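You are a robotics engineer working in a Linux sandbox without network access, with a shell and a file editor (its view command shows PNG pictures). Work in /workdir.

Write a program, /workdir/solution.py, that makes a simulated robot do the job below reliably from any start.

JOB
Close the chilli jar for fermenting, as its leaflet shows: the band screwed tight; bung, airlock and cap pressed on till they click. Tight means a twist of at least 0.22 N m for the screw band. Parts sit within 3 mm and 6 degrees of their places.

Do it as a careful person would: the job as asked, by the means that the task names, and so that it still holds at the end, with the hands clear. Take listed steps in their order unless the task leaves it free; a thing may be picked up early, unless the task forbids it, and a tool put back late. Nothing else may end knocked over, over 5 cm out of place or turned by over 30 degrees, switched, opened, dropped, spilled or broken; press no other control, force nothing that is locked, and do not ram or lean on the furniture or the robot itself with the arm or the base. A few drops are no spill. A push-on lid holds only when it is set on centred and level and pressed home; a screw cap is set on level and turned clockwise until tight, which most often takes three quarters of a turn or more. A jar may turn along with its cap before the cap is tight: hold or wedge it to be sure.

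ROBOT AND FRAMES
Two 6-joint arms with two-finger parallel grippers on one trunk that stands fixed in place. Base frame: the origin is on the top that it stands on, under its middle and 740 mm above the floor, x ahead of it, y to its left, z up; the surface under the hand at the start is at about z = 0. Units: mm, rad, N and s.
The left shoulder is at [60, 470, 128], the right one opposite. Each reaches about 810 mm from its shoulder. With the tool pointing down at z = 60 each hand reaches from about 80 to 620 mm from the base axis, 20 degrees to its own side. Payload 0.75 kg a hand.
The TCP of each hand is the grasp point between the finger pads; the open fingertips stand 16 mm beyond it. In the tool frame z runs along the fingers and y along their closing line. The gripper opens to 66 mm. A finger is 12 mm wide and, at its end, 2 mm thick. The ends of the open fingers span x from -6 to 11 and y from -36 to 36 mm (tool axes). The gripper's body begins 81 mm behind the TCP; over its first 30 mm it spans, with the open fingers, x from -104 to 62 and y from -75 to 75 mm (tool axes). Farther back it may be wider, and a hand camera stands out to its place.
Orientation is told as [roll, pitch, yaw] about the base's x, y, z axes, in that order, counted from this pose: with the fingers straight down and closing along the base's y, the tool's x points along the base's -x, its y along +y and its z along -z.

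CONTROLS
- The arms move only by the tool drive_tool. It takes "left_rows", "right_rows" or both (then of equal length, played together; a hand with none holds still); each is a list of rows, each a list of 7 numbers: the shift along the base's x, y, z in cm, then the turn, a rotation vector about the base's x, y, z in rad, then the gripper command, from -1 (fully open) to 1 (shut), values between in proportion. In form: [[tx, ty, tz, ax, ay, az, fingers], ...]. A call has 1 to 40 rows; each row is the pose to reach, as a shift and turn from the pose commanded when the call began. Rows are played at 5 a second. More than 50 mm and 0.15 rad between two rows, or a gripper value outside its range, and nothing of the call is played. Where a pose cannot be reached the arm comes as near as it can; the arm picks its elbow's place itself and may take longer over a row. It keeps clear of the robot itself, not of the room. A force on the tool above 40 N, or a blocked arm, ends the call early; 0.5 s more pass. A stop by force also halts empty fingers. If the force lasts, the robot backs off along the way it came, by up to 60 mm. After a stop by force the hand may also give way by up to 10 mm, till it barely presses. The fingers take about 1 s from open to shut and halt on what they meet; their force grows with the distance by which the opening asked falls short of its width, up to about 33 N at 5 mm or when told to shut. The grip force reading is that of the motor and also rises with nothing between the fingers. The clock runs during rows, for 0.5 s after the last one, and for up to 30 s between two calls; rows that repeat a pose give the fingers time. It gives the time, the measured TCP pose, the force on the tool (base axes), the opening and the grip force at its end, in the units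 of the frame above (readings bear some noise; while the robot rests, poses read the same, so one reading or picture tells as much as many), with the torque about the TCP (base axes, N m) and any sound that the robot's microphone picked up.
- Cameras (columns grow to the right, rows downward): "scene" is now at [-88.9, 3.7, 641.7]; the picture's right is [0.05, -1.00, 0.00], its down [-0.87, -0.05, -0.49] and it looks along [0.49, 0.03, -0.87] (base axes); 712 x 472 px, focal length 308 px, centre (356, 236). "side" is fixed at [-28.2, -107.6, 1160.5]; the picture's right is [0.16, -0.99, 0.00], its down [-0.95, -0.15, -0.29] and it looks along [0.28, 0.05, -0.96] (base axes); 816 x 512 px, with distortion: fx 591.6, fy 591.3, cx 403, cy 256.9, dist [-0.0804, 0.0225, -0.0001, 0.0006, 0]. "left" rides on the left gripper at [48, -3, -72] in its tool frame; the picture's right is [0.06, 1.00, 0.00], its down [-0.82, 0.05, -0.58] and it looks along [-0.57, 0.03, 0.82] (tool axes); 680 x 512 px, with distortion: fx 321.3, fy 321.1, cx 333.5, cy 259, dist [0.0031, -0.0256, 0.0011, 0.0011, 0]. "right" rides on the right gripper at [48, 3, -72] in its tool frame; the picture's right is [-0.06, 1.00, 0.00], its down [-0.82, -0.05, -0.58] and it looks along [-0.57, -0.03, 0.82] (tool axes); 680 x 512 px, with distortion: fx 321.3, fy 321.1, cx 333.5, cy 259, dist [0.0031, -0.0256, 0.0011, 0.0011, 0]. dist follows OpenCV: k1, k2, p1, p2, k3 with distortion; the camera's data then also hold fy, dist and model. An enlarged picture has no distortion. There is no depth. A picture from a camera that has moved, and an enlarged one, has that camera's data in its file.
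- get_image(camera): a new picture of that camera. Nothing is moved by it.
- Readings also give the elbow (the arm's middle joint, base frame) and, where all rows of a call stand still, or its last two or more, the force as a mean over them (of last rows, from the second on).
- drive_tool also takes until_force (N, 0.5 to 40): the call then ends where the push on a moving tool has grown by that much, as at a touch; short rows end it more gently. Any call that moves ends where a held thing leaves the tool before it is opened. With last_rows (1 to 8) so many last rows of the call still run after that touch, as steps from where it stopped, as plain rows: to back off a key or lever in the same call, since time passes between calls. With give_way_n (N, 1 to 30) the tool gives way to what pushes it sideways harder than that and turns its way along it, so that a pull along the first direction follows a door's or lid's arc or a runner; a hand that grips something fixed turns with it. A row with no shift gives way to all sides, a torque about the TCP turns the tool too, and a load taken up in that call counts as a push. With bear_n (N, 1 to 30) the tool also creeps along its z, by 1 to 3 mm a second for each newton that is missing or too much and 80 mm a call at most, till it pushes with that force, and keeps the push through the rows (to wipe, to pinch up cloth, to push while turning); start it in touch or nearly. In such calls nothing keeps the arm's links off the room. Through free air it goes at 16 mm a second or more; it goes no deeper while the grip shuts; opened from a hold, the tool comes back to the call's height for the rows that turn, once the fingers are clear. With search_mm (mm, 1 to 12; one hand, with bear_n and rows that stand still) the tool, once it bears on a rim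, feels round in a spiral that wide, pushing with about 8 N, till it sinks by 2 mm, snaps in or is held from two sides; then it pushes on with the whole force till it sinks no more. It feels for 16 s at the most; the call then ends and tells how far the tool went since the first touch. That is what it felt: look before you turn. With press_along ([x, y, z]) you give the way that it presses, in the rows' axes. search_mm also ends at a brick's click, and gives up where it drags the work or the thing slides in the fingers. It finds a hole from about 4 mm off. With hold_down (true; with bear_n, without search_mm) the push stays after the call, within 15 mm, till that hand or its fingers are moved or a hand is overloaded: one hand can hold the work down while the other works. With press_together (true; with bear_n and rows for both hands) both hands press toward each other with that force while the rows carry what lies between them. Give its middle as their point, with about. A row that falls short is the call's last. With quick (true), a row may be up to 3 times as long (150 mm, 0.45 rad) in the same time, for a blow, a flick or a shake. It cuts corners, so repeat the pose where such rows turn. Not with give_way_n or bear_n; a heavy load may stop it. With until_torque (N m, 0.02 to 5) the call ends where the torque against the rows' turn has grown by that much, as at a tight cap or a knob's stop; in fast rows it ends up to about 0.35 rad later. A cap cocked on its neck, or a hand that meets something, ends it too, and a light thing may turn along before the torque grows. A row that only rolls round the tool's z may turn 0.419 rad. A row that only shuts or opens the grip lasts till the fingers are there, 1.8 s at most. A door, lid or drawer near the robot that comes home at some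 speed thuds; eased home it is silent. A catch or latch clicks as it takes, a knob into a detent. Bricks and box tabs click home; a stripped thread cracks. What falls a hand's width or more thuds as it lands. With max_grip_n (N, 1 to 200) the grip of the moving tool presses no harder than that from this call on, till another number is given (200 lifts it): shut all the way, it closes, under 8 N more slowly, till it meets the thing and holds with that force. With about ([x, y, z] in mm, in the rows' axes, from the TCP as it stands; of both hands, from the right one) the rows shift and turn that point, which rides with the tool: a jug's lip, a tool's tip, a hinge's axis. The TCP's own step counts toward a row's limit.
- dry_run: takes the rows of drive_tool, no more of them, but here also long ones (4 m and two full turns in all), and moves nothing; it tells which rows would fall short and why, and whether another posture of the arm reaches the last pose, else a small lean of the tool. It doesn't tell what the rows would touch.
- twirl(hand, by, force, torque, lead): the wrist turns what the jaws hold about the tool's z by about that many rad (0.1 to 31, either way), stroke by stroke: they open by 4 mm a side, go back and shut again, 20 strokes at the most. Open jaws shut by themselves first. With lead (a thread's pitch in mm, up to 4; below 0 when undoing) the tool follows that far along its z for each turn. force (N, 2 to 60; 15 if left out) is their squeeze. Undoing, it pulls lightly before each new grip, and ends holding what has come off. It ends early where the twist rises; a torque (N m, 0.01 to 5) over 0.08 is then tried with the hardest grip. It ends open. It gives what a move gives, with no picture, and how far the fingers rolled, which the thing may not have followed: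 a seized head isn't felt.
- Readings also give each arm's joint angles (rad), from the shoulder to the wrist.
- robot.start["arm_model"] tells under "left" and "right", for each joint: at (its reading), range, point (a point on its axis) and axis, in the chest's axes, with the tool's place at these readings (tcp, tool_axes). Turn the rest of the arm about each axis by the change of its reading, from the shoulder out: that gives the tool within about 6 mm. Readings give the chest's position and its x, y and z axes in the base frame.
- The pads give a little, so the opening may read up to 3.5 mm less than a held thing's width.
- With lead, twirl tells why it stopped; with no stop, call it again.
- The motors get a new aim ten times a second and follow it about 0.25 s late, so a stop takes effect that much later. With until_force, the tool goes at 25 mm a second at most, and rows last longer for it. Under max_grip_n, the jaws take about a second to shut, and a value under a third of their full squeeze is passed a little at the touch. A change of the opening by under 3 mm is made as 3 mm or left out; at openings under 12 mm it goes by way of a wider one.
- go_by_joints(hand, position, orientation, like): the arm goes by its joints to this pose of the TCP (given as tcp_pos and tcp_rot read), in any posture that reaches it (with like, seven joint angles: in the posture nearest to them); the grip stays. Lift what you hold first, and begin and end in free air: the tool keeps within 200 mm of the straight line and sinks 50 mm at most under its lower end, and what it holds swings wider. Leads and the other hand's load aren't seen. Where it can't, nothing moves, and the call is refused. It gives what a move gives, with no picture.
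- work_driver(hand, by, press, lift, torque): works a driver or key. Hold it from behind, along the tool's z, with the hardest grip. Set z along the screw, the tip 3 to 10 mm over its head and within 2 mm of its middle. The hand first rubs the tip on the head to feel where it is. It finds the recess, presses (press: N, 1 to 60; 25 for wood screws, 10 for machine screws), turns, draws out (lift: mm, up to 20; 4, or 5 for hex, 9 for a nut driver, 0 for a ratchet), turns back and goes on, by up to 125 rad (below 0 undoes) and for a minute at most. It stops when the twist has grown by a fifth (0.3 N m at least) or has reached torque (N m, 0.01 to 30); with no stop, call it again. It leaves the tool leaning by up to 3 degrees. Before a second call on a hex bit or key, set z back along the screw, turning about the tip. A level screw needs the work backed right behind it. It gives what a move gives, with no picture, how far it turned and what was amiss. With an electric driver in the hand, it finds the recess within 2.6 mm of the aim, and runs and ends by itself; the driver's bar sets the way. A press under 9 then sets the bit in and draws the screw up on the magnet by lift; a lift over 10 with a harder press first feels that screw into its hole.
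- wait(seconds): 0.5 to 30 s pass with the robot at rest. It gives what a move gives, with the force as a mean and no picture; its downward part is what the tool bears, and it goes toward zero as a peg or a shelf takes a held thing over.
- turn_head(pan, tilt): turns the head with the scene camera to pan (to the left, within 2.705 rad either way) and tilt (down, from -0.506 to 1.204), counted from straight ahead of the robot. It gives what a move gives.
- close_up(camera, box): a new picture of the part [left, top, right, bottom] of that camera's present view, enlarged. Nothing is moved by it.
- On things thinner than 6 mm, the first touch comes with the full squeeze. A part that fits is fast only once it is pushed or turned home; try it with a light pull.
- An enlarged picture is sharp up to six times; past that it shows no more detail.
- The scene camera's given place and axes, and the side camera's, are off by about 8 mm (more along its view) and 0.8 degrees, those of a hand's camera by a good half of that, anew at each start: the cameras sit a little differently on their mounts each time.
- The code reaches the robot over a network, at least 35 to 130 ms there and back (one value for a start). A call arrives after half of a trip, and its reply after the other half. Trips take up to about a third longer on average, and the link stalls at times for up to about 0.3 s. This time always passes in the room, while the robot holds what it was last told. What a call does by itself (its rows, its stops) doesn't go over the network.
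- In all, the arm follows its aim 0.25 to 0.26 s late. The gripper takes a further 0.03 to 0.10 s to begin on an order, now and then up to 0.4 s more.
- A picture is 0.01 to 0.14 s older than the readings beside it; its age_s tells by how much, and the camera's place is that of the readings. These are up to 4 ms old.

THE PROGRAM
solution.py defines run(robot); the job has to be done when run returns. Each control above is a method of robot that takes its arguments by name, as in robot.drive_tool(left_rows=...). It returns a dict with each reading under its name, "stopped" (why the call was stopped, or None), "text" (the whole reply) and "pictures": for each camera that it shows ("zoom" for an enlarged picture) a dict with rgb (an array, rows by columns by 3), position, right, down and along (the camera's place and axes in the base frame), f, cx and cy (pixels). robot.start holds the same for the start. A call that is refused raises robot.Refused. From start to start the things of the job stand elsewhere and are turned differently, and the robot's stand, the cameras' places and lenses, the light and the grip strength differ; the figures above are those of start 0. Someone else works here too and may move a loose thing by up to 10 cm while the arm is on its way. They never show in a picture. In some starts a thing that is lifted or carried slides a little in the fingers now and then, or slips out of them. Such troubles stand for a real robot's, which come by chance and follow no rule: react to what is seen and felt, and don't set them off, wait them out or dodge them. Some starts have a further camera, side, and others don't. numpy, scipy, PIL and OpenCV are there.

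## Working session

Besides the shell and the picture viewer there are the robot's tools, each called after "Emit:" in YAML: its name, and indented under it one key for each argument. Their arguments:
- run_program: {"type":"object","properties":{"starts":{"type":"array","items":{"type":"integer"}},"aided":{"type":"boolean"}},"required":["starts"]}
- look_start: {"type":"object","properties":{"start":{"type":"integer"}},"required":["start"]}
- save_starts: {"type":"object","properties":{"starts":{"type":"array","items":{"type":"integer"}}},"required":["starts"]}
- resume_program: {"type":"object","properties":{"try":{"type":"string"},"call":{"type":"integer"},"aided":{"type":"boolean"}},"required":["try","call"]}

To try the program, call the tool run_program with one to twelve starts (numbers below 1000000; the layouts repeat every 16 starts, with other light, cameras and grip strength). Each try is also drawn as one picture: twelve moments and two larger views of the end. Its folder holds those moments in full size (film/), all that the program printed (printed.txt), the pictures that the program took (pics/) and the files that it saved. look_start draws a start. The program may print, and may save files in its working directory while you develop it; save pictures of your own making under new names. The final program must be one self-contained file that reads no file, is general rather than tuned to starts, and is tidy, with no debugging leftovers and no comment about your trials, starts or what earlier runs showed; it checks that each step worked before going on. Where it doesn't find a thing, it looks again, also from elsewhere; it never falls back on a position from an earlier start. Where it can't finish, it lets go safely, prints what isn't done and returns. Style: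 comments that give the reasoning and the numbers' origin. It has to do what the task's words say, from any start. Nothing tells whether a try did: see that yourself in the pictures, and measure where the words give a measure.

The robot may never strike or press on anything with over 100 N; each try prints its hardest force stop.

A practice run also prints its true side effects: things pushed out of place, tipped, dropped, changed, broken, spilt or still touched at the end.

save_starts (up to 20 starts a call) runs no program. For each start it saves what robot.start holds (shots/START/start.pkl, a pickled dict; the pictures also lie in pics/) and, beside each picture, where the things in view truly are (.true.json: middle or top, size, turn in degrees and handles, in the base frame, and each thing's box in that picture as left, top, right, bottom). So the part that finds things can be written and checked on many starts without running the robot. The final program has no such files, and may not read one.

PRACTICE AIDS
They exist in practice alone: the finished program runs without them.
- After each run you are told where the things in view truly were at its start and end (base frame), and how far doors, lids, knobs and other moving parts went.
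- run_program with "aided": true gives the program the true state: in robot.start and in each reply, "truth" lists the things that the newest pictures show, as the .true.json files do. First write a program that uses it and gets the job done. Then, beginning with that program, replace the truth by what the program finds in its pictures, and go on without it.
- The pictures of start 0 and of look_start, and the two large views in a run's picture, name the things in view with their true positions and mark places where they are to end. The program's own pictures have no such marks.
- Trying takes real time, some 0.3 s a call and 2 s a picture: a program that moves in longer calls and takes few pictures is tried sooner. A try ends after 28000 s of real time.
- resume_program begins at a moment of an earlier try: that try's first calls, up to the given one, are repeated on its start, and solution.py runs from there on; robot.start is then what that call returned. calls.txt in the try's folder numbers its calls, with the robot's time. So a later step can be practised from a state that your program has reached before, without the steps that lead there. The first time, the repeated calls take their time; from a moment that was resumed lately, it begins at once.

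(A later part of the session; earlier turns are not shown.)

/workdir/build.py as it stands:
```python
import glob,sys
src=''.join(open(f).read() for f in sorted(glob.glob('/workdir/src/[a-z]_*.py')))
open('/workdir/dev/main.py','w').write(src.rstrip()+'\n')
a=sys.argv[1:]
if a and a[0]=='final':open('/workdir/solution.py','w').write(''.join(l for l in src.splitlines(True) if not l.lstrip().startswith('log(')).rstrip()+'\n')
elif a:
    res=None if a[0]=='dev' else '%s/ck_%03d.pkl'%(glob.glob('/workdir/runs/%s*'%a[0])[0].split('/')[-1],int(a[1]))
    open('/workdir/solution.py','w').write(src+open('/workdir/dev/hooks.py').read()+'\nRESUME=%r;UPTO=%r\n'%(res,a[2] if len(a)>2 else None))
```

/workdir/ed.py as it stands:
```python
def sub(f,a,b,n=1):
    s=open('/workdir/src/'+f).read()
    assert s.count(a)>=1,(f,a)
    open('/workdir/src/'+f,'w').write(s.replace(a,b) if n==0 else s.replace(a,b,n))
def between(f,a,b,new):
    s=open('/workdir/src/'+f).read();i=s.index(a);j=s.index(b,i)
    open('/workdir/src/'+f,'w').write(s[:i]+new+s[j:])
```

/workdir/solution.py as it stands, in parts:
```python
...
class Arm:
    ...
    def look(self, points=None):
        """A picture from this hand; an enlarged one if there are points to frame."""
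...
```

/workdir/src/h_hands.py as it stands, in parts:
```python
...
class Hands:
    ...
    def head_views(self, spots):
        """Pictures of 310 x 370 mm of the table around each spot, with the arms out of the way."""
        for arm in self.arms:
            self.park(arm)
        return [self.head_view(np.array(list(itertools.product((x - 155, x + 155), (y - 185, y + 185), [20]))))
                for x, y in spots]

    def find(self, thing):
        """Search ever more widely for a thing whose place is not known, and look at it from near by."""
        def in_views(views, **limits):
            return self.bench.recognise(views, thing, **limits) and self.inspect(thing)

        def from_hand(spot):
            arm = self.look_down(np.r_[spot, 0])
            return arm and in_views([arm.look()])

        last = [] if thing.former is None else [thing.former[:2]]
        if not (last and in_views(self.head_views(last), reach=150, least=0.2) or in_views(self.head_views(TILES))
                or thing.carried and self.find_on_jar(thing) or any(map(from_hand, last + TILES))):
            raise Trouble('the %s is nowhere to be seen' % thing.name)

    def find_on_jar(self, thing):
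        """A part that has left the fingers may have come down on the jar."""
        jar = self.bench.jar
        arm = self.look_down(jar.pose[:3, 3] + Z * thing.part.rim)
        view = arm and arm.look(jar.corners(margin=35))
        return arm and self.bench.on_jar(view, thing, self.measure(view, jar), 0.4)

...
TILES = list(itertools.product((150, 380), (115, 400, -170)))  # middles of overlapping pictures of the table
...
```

View /workdir/tmp/a.png

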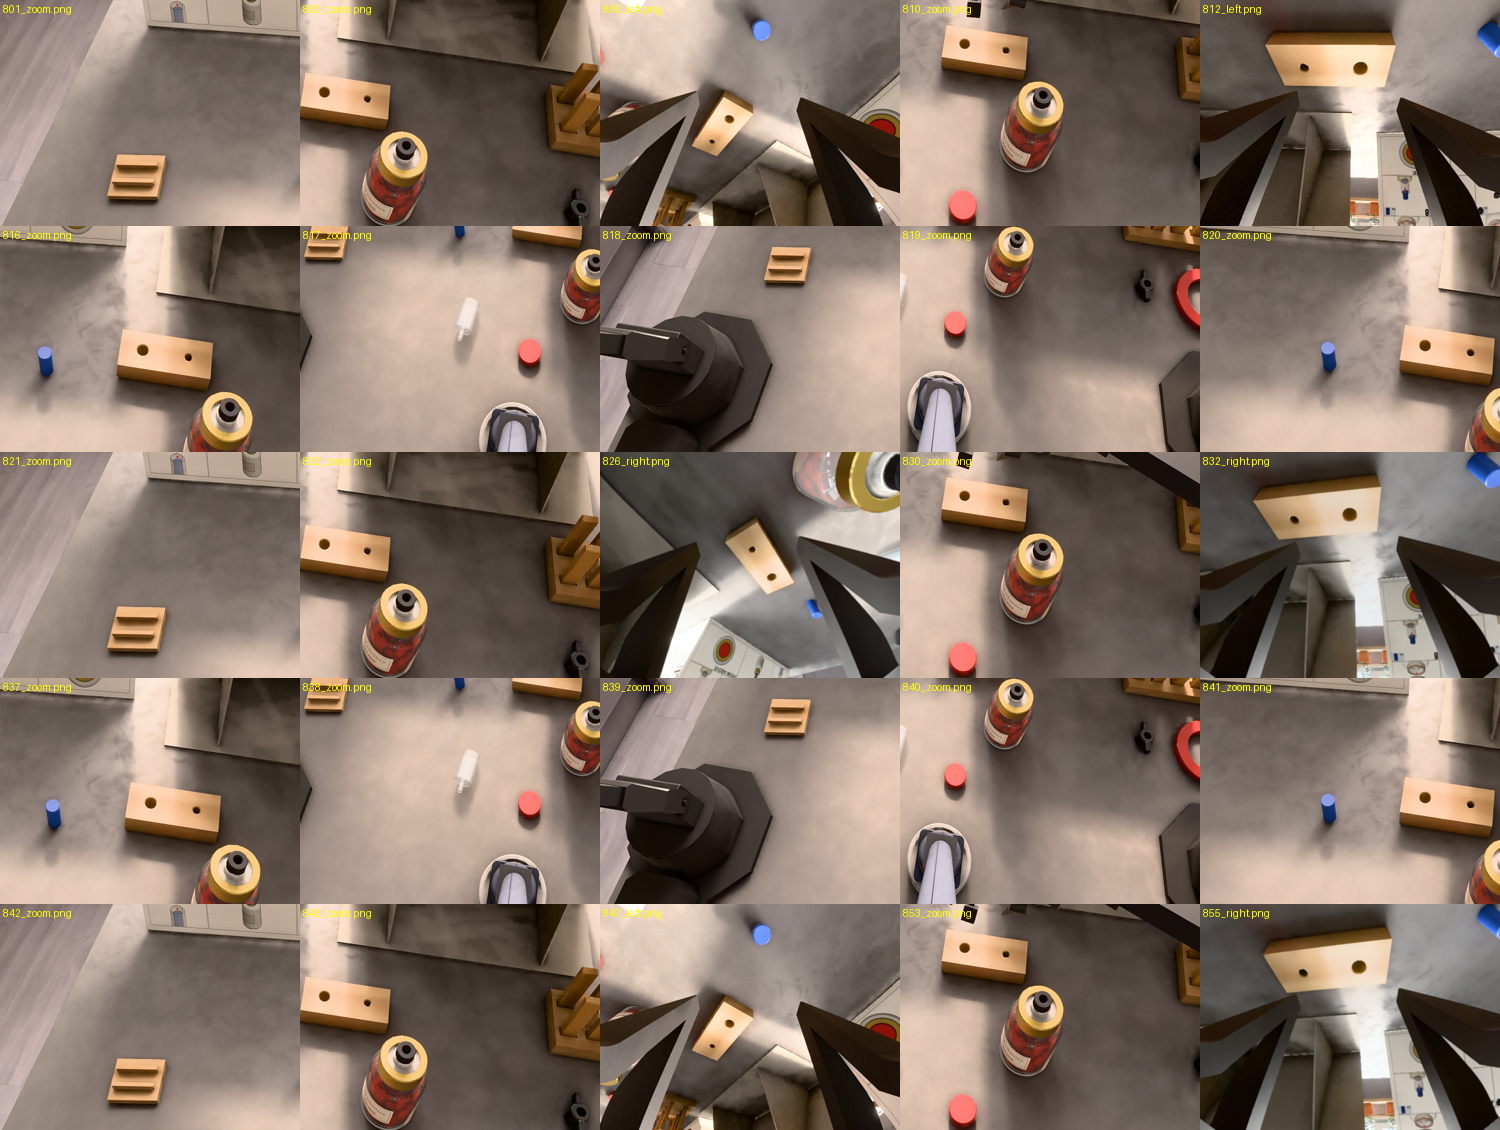

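View /workdir/tmp/b.png

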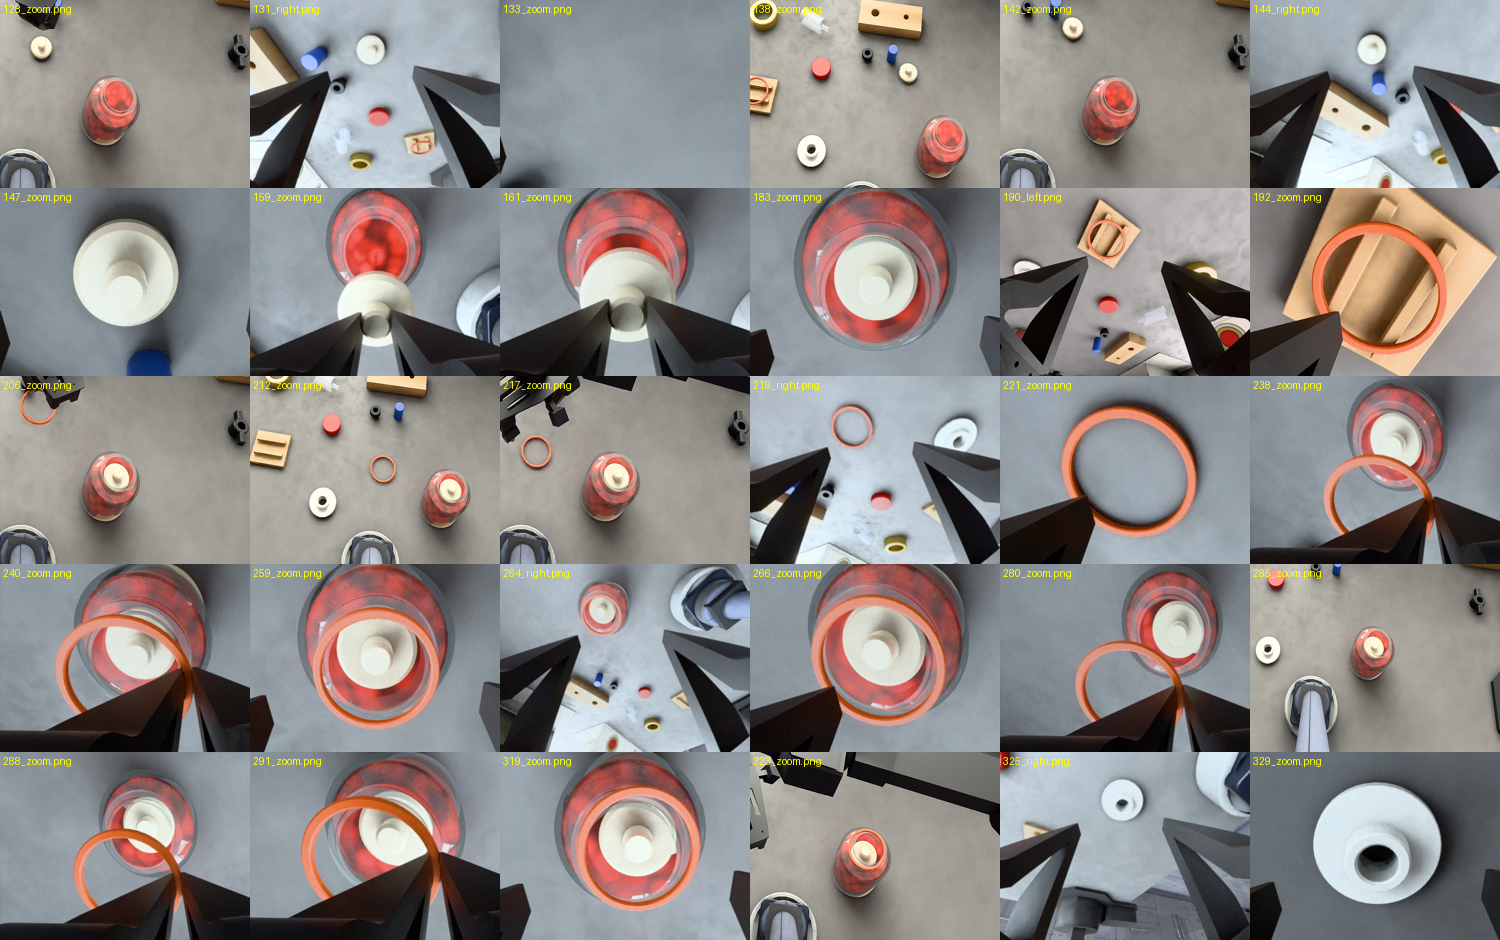

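```bash
cd /workdir && cat > tmp/e.py <<'EOF'
from ed import sub
sub('h_hands.py', """            return arm and in_views([arm.look()])
""", """            return arm and in_views([arm.look()], least=0)
""")
sub('h_hands.py', """        if not (last and in_views(self.head_views(last), reach=150, least=0.2) or in_views(self.head_views(TILES))
                or thing.carried and self.find_on_jar(thing) or any(map(from_hand, last + TILES))):
""", """        # Only a find at a spot that has misled before ranks below 0; it is taken up once all else has been searched.
        if not (last and in_views(self.head_views(last), reach=150, least=0.2) or in_views(self.head_views(TILES), least=0)
                or thing.carried and self.find_on_jar(thing) or any(map(from_hand, last + TILES))
                or thing.mistaken and in_views(self.head_views(TILES))):
""")
EOF
PYTHONPATH=. python3 tmp/e.py && python3 build.py final && python3 -m py_compile solution.py && diff tmp/final_060.py solution.py; cp solution.py tmp/final_061.py
```

```text
1496c1496
<             return arm and in_views([arm.look()])
---
>             return arm and in_views([arm.look()], least=0)
1499,1500c1499,1502
<         if not (last and in_views(self.head_views(last), reach=150, least=0.2) or in_views(self.head_views(TILES))
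<                 or thing.carried and self.find_on_jar(thing) or any(map(from_hand, last + TILES))):
---
>         # Only a find at a spot that has misled before ranks below 0; it is taken up once all else has been searched.
>         if not (last and in_views(self.head_views(last), reach=150, least=0.2) or in_views(self.head_views(TILES), least=0)
>                 or thing.carried and self.find_on_jar(thing) or any(map(from_hand, last + TILES))
>                 or thing.mistaken and in_views(self.head_views(TILES))):
```

Emit:
run_program:
  starts: [188,189,190,191,192,193]

```text
start 188: the program ran to its end; ended at 861 s after 557 calls; force stops 0; side effects: none; picture: runs/061_start188/film.png
truly, at the start (base frame, mm): chilli jar middle [197.0, 215.0, 53.0], turned -112.0 degrees; stoneware weight middle [415.0, 395.0, 11.0], turned 55.0 degrees; rubber seal middle [202.0, 383.0, 18.0], turned 80.0 degrees; lid insert middle [311.0, 129.0, 9.0], turned -51.0 degrees; airlock float middle [420.0, 85.0, 18.0], turned 27.0 degrees; screw band middle [305.0, 413.0, 10.0], turned 116.0 degrees; rubber bung middle [437.0, 241.0, 9.0], turned -78.0 degrees; airlock middle [182.0, 80.0, 16.0], turned -144.0 degrees; airlock cap middle [229.0, -147.0, 7.0], turned 158.0 degrees; oak stave middle [377.0, -425.0, 49.0], turned 180.0 degrees; oak stave middle [377.0, -387.0, 49.0], turned 180.0 degrees; oak stave middle [423.0, -425.0, 49.0], turned 180.0 degrees; oak stave middle [377.0, -349.0, 49.0], turned 180.0 degrees; oak stave middle [423.0, -387.0, 49.0], turned 180.0 degrees; seal rest middle [202.0, 383.0, 8.0], turned 80.0 degrees; top hoop middle [255.0, -470.0, 7.0], turned 90.0 degrees
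truly, at the end (base frame, mm): chilli jar middle [206.0, 216.0, 53.0], turned -139.0 degrees; stoneware weight middle [206.0, 214.0, 91.0], turned 59.0 degrees; rubber seal middle [206.0, 216.0, 106.0], turned -10.0 degrees; lid insert middle [206.0, 215.0, 112.0], turned -127.0 degrees; airlock float middle [207.0, 215.0, 156.0], turned 133.0 degrees; screw band middle [206.0, 216.0, 105.0], turned 25.0 degrees; rubber bung middle [206.0, 215.0, 122.0], turned -76.0 degrees; airlock middle [206.0, 215.0, 148.0], turned 167.0 degrees; airlock cap middle [206.0, 215.0, 179.0], turned 173.0 degrees; oak stave middle [377.0, -425.0, 49.0], turned 180.0 degrees; oak stave middle [377.0, -387.0, 49.0], turned 180.0 degrees; oak stave middle [423.0, -425.0, 49.0], turned 180.0 degrees; oak stave middle [377.0, -349.0, 49.0], turned 180.0 degrees; oak stave middle [423.0, -387.0, 49.0], turned 180.0 degrees; top hoop middle [255.0, -470.0, 7.0], turned 90.0 degrees; oak stave middle [423.0, -349.0, 49.0], turned 180.0 degrees
Done: the band is tight at 0.23 N m; bung, airlock and cap have clicked.

start 189: the program ran to its end; ended at 839 s after 549 calls; force stops 0; side effects: none; picture: runs/061_start189/film.png
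truly, at the start (base frame, mm): chilli jar middle [71.0, 123.0, 53.0], turned -108.0 degrees; stoneware weight middle [358.0, 136.0, 11.0], turned 137.0 degrees; rubber seal middle [261.0, 343.0, 18.0], turned 106.0 degrees; lid insert middle [341.0, 240.0, 9.0], turned -24.0 degrees; airlock float middle [228.0, -112.0, 18.0], turned -99.0 degrees; screw band middle [140.0, 230.0, 10.0], turned -100.0 degrees; rubber bung middle [250.0, 209.0, 9.0], turned 41.0 degrees; airlock middle [196.0, 110.0, 16.0], turned 111.0 degrees; airlock cap middle [275.0, 11.0, 7.0], turned -51.0 degrees; oak stave middle [377.0, -425.0, 49.0], turned 180.0 degrees; oak stave middle [377.0, -387.0, 49.0], turned 180.0 degrees; seal rest middle [261.0, 343.0, 8.0], turned 106.0 degrees; oak stave middle [423.0, -425.0, 49.0], turned 180.0 degrees; oak stave middle [377.0, -349.0, 49.0], turned 180.0 degrees; oak stave middle [423.0, -387.0, 49.0], turned 180.0 degrees; top hoop middle [255.0, -470.0, 7.0], turned 90.0 degrees
truly, at the end (base frame, mm): chilli jar middle [79.0, 124.0, 53.0], turned -124.0 degrees; stoneware weight middle [77.0, 124.0, 91.0], turned 122.0 degrees; rubber seal middle [78.0, 124.0, 106.0], turned 71.0 degrees; lid insert middle [79.0, 124.0, 112.0], turned -55.0 degrees; airlock float middle [79.0, 123.0, 156.0], turned -112.0 degrees; screw band middle [79.0, 124.0, 105.0], turned 167.0 degrees; rubber bung middle [79.0, 124.0, 122.0], turned 38.0 degrees; airlock middle [79.0, 124.0, 148.0], turned -36.0 degrees; airlock cap middle [79.0, 124.0, 179.0], turned -49.0 degrees; oak stave middle [377.0, -425.0, 49.0], turned 180.0 degrees; oak stave middle [377.0, -387.0, 49.0], turned 180.0 degrees; oak stave middle [423.0, -425.0, 49.0], turned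 180.0 degrees; oak stave middle [377.0, -349.0, 49.0], turned 180.0 degrees; oak stave middle [423.0, -387.0, 49.0], turned 180.0 degrees; top hoop middle [255.0, -470.0, 7.0], turned 90.0 degrees; oak stave middle [423.0, -349.0, 49.0], turned 180.0 degrees
Done: the band is tight at 0.34 N m; bung, airlock and cap have clicked.

start 190: the program ran to its end; ended at 835 s after 549 calls; force stops 0; side effects: none; picture: runs/061_start190/film.png
truly, at the start (base frame, mm): chilli jar middle [177.0, 111.0, 53.0], turned 52.0 degrees; stoneware weight middle [249.0, 228.0, 11.0], turned 142.0 degrees; rubber seal middle [339.0, 400.0, 18.0], turned 80.0 degrees; lid insert middle [280.0, 62.0, 9.0], turned -156.0 degrees; airlock float middle [122.0, 25.0, 18.0], turned 111.0 degrees; screw band middle [336.0, 212.0, 10.0], turned 120.0 degrees; rubber bung middle [374.0, 241.0, 9.0], turned -87.0 degrees; airlock middle [452.0, 278.0, 16.0], turned 131.0 degrees; airlock cap middle [182.0, -176.0, 7.0], turned -148.0 degrees; oak stave middle [377.0, -425.0, 49.0], turned 180.0 degrees; oak stave middle [377.0, -387.0, 49.0], turned 180.0 degrees; oak stave middle [423.0, -425.0, 49.0], turned 180.0 degrees; oak stave middle [377.0, -349.0, 49.0], turned 180.0 degrees; oak stave middle [423.0, -387.0, 49.0], turned 180.0 degrees; top hoop middle [255.0, -470.0, 7.0], turned 90.0 degrees; oak stave middle [423.0, -349.0, 49.0], turned 180.0 degrees
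truly, at the end (base frame, mm): chilli jar middle [171.0, 110.0, 53.0], turned 23.0 degrees; stoneware weight middle [171.0, 109.0, 91.0], turned 68.0 degrees; rubber seal middle [171.0, 110.0, 106.0], turned 36.0 degrees; lid insert middle [170.0, 110.0, 112.0], turned 174.0 degrees; airlock float middle [171.0, 109.0, 156.0], turned -146.0 degrees; screw band middle [171.0, 110.0, 105.0], turned -31.0 degrees; rubber bung middle [170.0, 110.0, 122.0], turned -35.0 degrees; airlock middle [170.0, 110.0, 148.0], turned 30.0 degrees; airlock cap middle [170.0, 110.0, 179.0], turned 168.0 degrees; oak stave middle [377.0, -425.0, 49.0], turned 180.0 degrees; oak stave middle [377.0, -387.0, 49.0], turned 180.0 degrees; oak stave middle [423.0, -425.0, 49.0], turned 180.0 degrees; oak stave middle [377.0, -349.0, 49.0], turned 180.0 degrees; oak stave middle [423.0, -387.0, 49.0], turned 180.0 degrees; top hoop middle [255.0, -470.0, 7.0], turned 90.0 degrees; seal rest middle [338.0, 401.0, 8.0], turned 81.0 degrees
Done: the band is tight at 0.36 N m; bung, airlock and cap have clicked.

start 191: the program ran to its end; ended at 1420 s after 802 calls; force stops 0; side effects: none; picture: runs/061_start191/film.png
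truly, at the start (base frame, mm): chilli jar middle [215.0, 168.0, 53.0], turned 100.0 degrees; stoneware weight middle [243.0, -101.0, 11.0], turned 16.0 degrees; rubber seal middle [122.0, 306.0, 18.0], turned 99.0 degrees; lid insert middle [390.0, 140.0, 9.0], turned 98.0 degrees; airlock float middle [142.0, 149.0, 18.0], turned 111.0 degrees; screw band middle [332.0, 398.0, 10.0], turned -26.0 degrees; rubber bung middle [345.0, -148.0, 22.0], turned -9.0 degrees; airlock middle [457.0, -51.0, 16.0], turned -65.0 degrees; airlock cap middle [339.0, -163.0, 7.0], turned -47.0 degrees; airlock holder middle [370.0, -15.0, 13.0], turned -90.0 degrees; fermenting jar leaflet middle [620.0, 327.0, 133.0], turned -78.0 degrees; seal rest middle [122.0, 306.0, 8.0], turned 99.0 degrees; oak stave middle [377.0, -349.0, 49.0], turned -180.0 degrees; coffee tower leaflet middle [586.0, -200.0, 133.0], turned 90.0 degrees; oak stave middle [423.0, -349.0, 49.0], turned -180.0 degrees; wing nut middle [260.0, -355.0, 11.0], turned -180.0 degrees
truly, at the end (base frame, mm): chilli jar middle [217.0, 172.0, 53.0], turned 79.0 degrees; stoneware weight middle [217.0, 173.0, 91.0], turned -26.0 degrees; rubber seal middle [218.0, 172.0, 106.0], turned 46.0 degrees; lid insert middle [218.0, 172.0, 112.0], turned 59.0 degrees; airlock float middle [218.0, 171.0, 156.0], turned -45.0 degrees; screw band middle [217.0, 172.0, 105.0], turned -121.0 degrees; rubber bung middle [218.0, 172.0, 122.0], turned -100.0 degrees; airlock middle [218.0, 172.0, 148.0], turned 33.0 degrees; airlock cap middle [218.0, 172.0, 179.0], turned -136.0 degrees; oak stave middle [377.0, -425.0, 49.0], turned -180.0 degrees; oak stave middle [377.0, -387.0, 49.0], turned -180.0 degrees; oak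 stave middle [423.0, -425.0, 49.0], turned -180.0 degrees; oak stave middle [377.0, -349.0, 49.0], turned -180.0 degrees; oak stave middle [423.0, -387.0, 49.0], turned -180.0 degrees; top hoop middle [255.0, -470.0, 7.0], turned 90.0 degrees; oak stave middle [423.0, -349.0, 49.0], turned -180.0 degrees
Done: the band is tight at 0.27 N m; bung, airlock and cap have clicked.

start 192: the program ran to its end; ended at 772 s after 507 calls; force stops 0; side effects: none; picture: runs/061_start192/film.png
truly, at the start (base frame, mm): chilli jar middle [244.0, 145.0, 53.0], turned 110.0 degrees; stoneware weight middle [338.0, 231.0, 11.0], turned -140.0 degrees; rubber seal middle [140.0, 297.0, 18.0], turned 55.0 degrees; lid insert middle [382.0, 151.0, 9.0], turned -54.0 degrees; airlock float middle [292.0, -2.0, 18.0], turned -159.0 degrees; screw band middle [383.0, 362.0, 10.0], turned -52.0 degrees; rubber bung middle [447.0, -39.0, 9.0], turned 165.0 degrees; airlock middle [201.0, -90.0, 16.0], turned -40.0 degrees; airlock cap middle [203.0, 41.0, 7.0], turned -119.0 degrees; airlock holder middle [370.0, -15.0, 13.0], turned -90.0 degrees; seal rest middle [140.0, 297.0, 8.0], turned 55.0 degrees; coffee tower leaflet middle [586.0, -200.0, 133.0], turned 90.0 degrees; oak stave middle [377.0, -349.0, 49.0], turned 180.0 degrees; oak stave middle [423.0, -349.0, 49.0], turned 180.0 degrees; wing nut middle [260.0, -355.0, 11.0], turned -180.0 degrees; fermenting jar leaflet middle [614.0, 255.0, 133.0], turned -89.0 degrees
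truly, at the end (base frame, mm): chilli jar middle [241.0, 149.0, 53.0], turned 99.0 degrees; stoneware weight middle [241.0, 150.0, 91.0], turned 119.0 degrees; rubber seal middle [241.0, 149.0, 106.0], turned 37.0 degrees; lid insert middle [241.0, 150.0, 112.0], turned -110.0 degrees; airlock float middle [241.0, 150.0, 156.0], turned 137.0 degrees; screw band middle [241.0, 149.0, 105.0], turned -131.0 degrees; rubber bung middle [241.0, 150.0, 122.0], turned -30.0 degrees; airlock middle [241.0, 150.0, 148.0], turned 45.0 degrees; airlock cap middle [241.0, 150.0, 179.0], turned -90.0 degrees; oak stave middle [377.0, -425.0, 49.0], turned 180.0 degrees; oak stave middle [377.0, -387.0, 49.0], turned 180.0 degrees; oak stave middle [423.0, -425.0, 49.0], turned 180.0 degrees; oak stave middle [377.0, -349.0, 49.0], turned 180.0 degrees; oak stave middle [423.0, -387.0, 49.0], turned 180.0 degrees; top hoop middle [255.0, -470.0, 7.0], turned 90.0 degrees; oak stave middle [423.0, -349.0, 49.0], turned 180.0 degrees
Done: the band is tight at 0.23 N m; bung, airlock and cap have clicked.

start 193: the program ran to its end; ended at 856 s after 538 calls; force stops 0; side effects: none; picture: runs/061_start193/film.png
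truly, at the start (base frame, mm): chilli jar middle [191.0, 40.0, 53.0], turned 118.0 degrees; stoneware weight middle [412.0, 370.0, 11.0], turned -41.0 degrees; rubber seal middle [282.0, 394.0, 18.0], turned 78.0 degrees; lid insert middle [314.0, 305.0, 9.0], turned -84.0 degrees; airlock float middle [217.0, 194.0, 18.0], turned -146.0 degrees; screw band middle [302.0, 211.0, 10.0], turned -152.0 degrees; rubber bung middle [261.0, 273.0, 9.0], turned -40.0 degrees; airlock middle [450.0, -103.0, 16.0], turned -16.0 degrees; airlock cap middle [104.0, -121.0, 7.0], turned 39.0 degrees; oak stave middle [377.0, -425.0, 49.0], turned 180.0 degrees; oak stave middle [377.0, -387.0, 49.0], turned 180.0 degrees; oak stave middle [423.0, -425.0, 49.0], turned 180.0 degrees; oak stave middle [377.0, -349.0, 49.0], turned 180.0 degrees; oak stave middle [423.0, -387.0, 49.0], turned 180.0 degrees; top hoop middle [255.0, -470.0, 7.0], turned 90.0 degrees; oak stave middle [423.0, -349.0, 49.0], turned 180.0 degrees
truly, at the end (base frame, mm): chilli jar middle [192.0, 45.0, 53.0], turned 98.0 degrees; stoneware weight middle [191.0, 46.0, 91.0], turned -45.0 degrees; rubber seal middle [193.0, 45.0, 106.0], turned -4.0 degrees; lid insert middle [193.0, 45.0, 112.0], turned -148.0 degrees; airlock float middle [193.0, 47.0, 156.0], turned 150.0 degrees; screw band middle [192.0, 45.0, 105.0], turned 121.0 degrees; rubber bung middle [193.0, 45.0, 122.0], turned -61.0 degrees; airlock middle [193.0, 45.0, 148.0], turned -45.0 degrees; airlock cap middle [193.0, 45.0, 179.0], turned 88.0 degrees; oak stave middle [377.0, -425.0, 49.0], turned 180.0 degrees; oak stave middle [377.0, -387.0, 49.0], turned 180.0 degrees; oak stave middle [423.0, -425.0, 49.0], turned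 180.0 degrees; oak stave middle [377.0, -349.0, 49.0], turned 180.0 degrees; oak stave middle [423.0, -387.0, 49.0], turned 180.0 degrees; top hoop middle [255.0, -470.0, 7.0], turned 90.0 degrees; oak stave middle [423.0, -349.0, 49.0], turned 180.0 degrees
Done: the band is tight at 0.32 N m; bung, airlock and cap have clicked.
```

```bash
cd /workdir; cmp solution.py runs/061_start193/solution.py && echo "same file as tried"; grep -n "open(\|pickle\|TODO\|truth" solution.py; grep -n "print(" solution.py
```

```text
same file as tried
2006:        print('Not done: %s (%s).' % (', '.join(thing.name for thing in parts if not thing.home), trouble))
2008:        print('Done: the band is tight at %.2f N m; bung, airlock and cap have clicked.' % job.twist(2))
```

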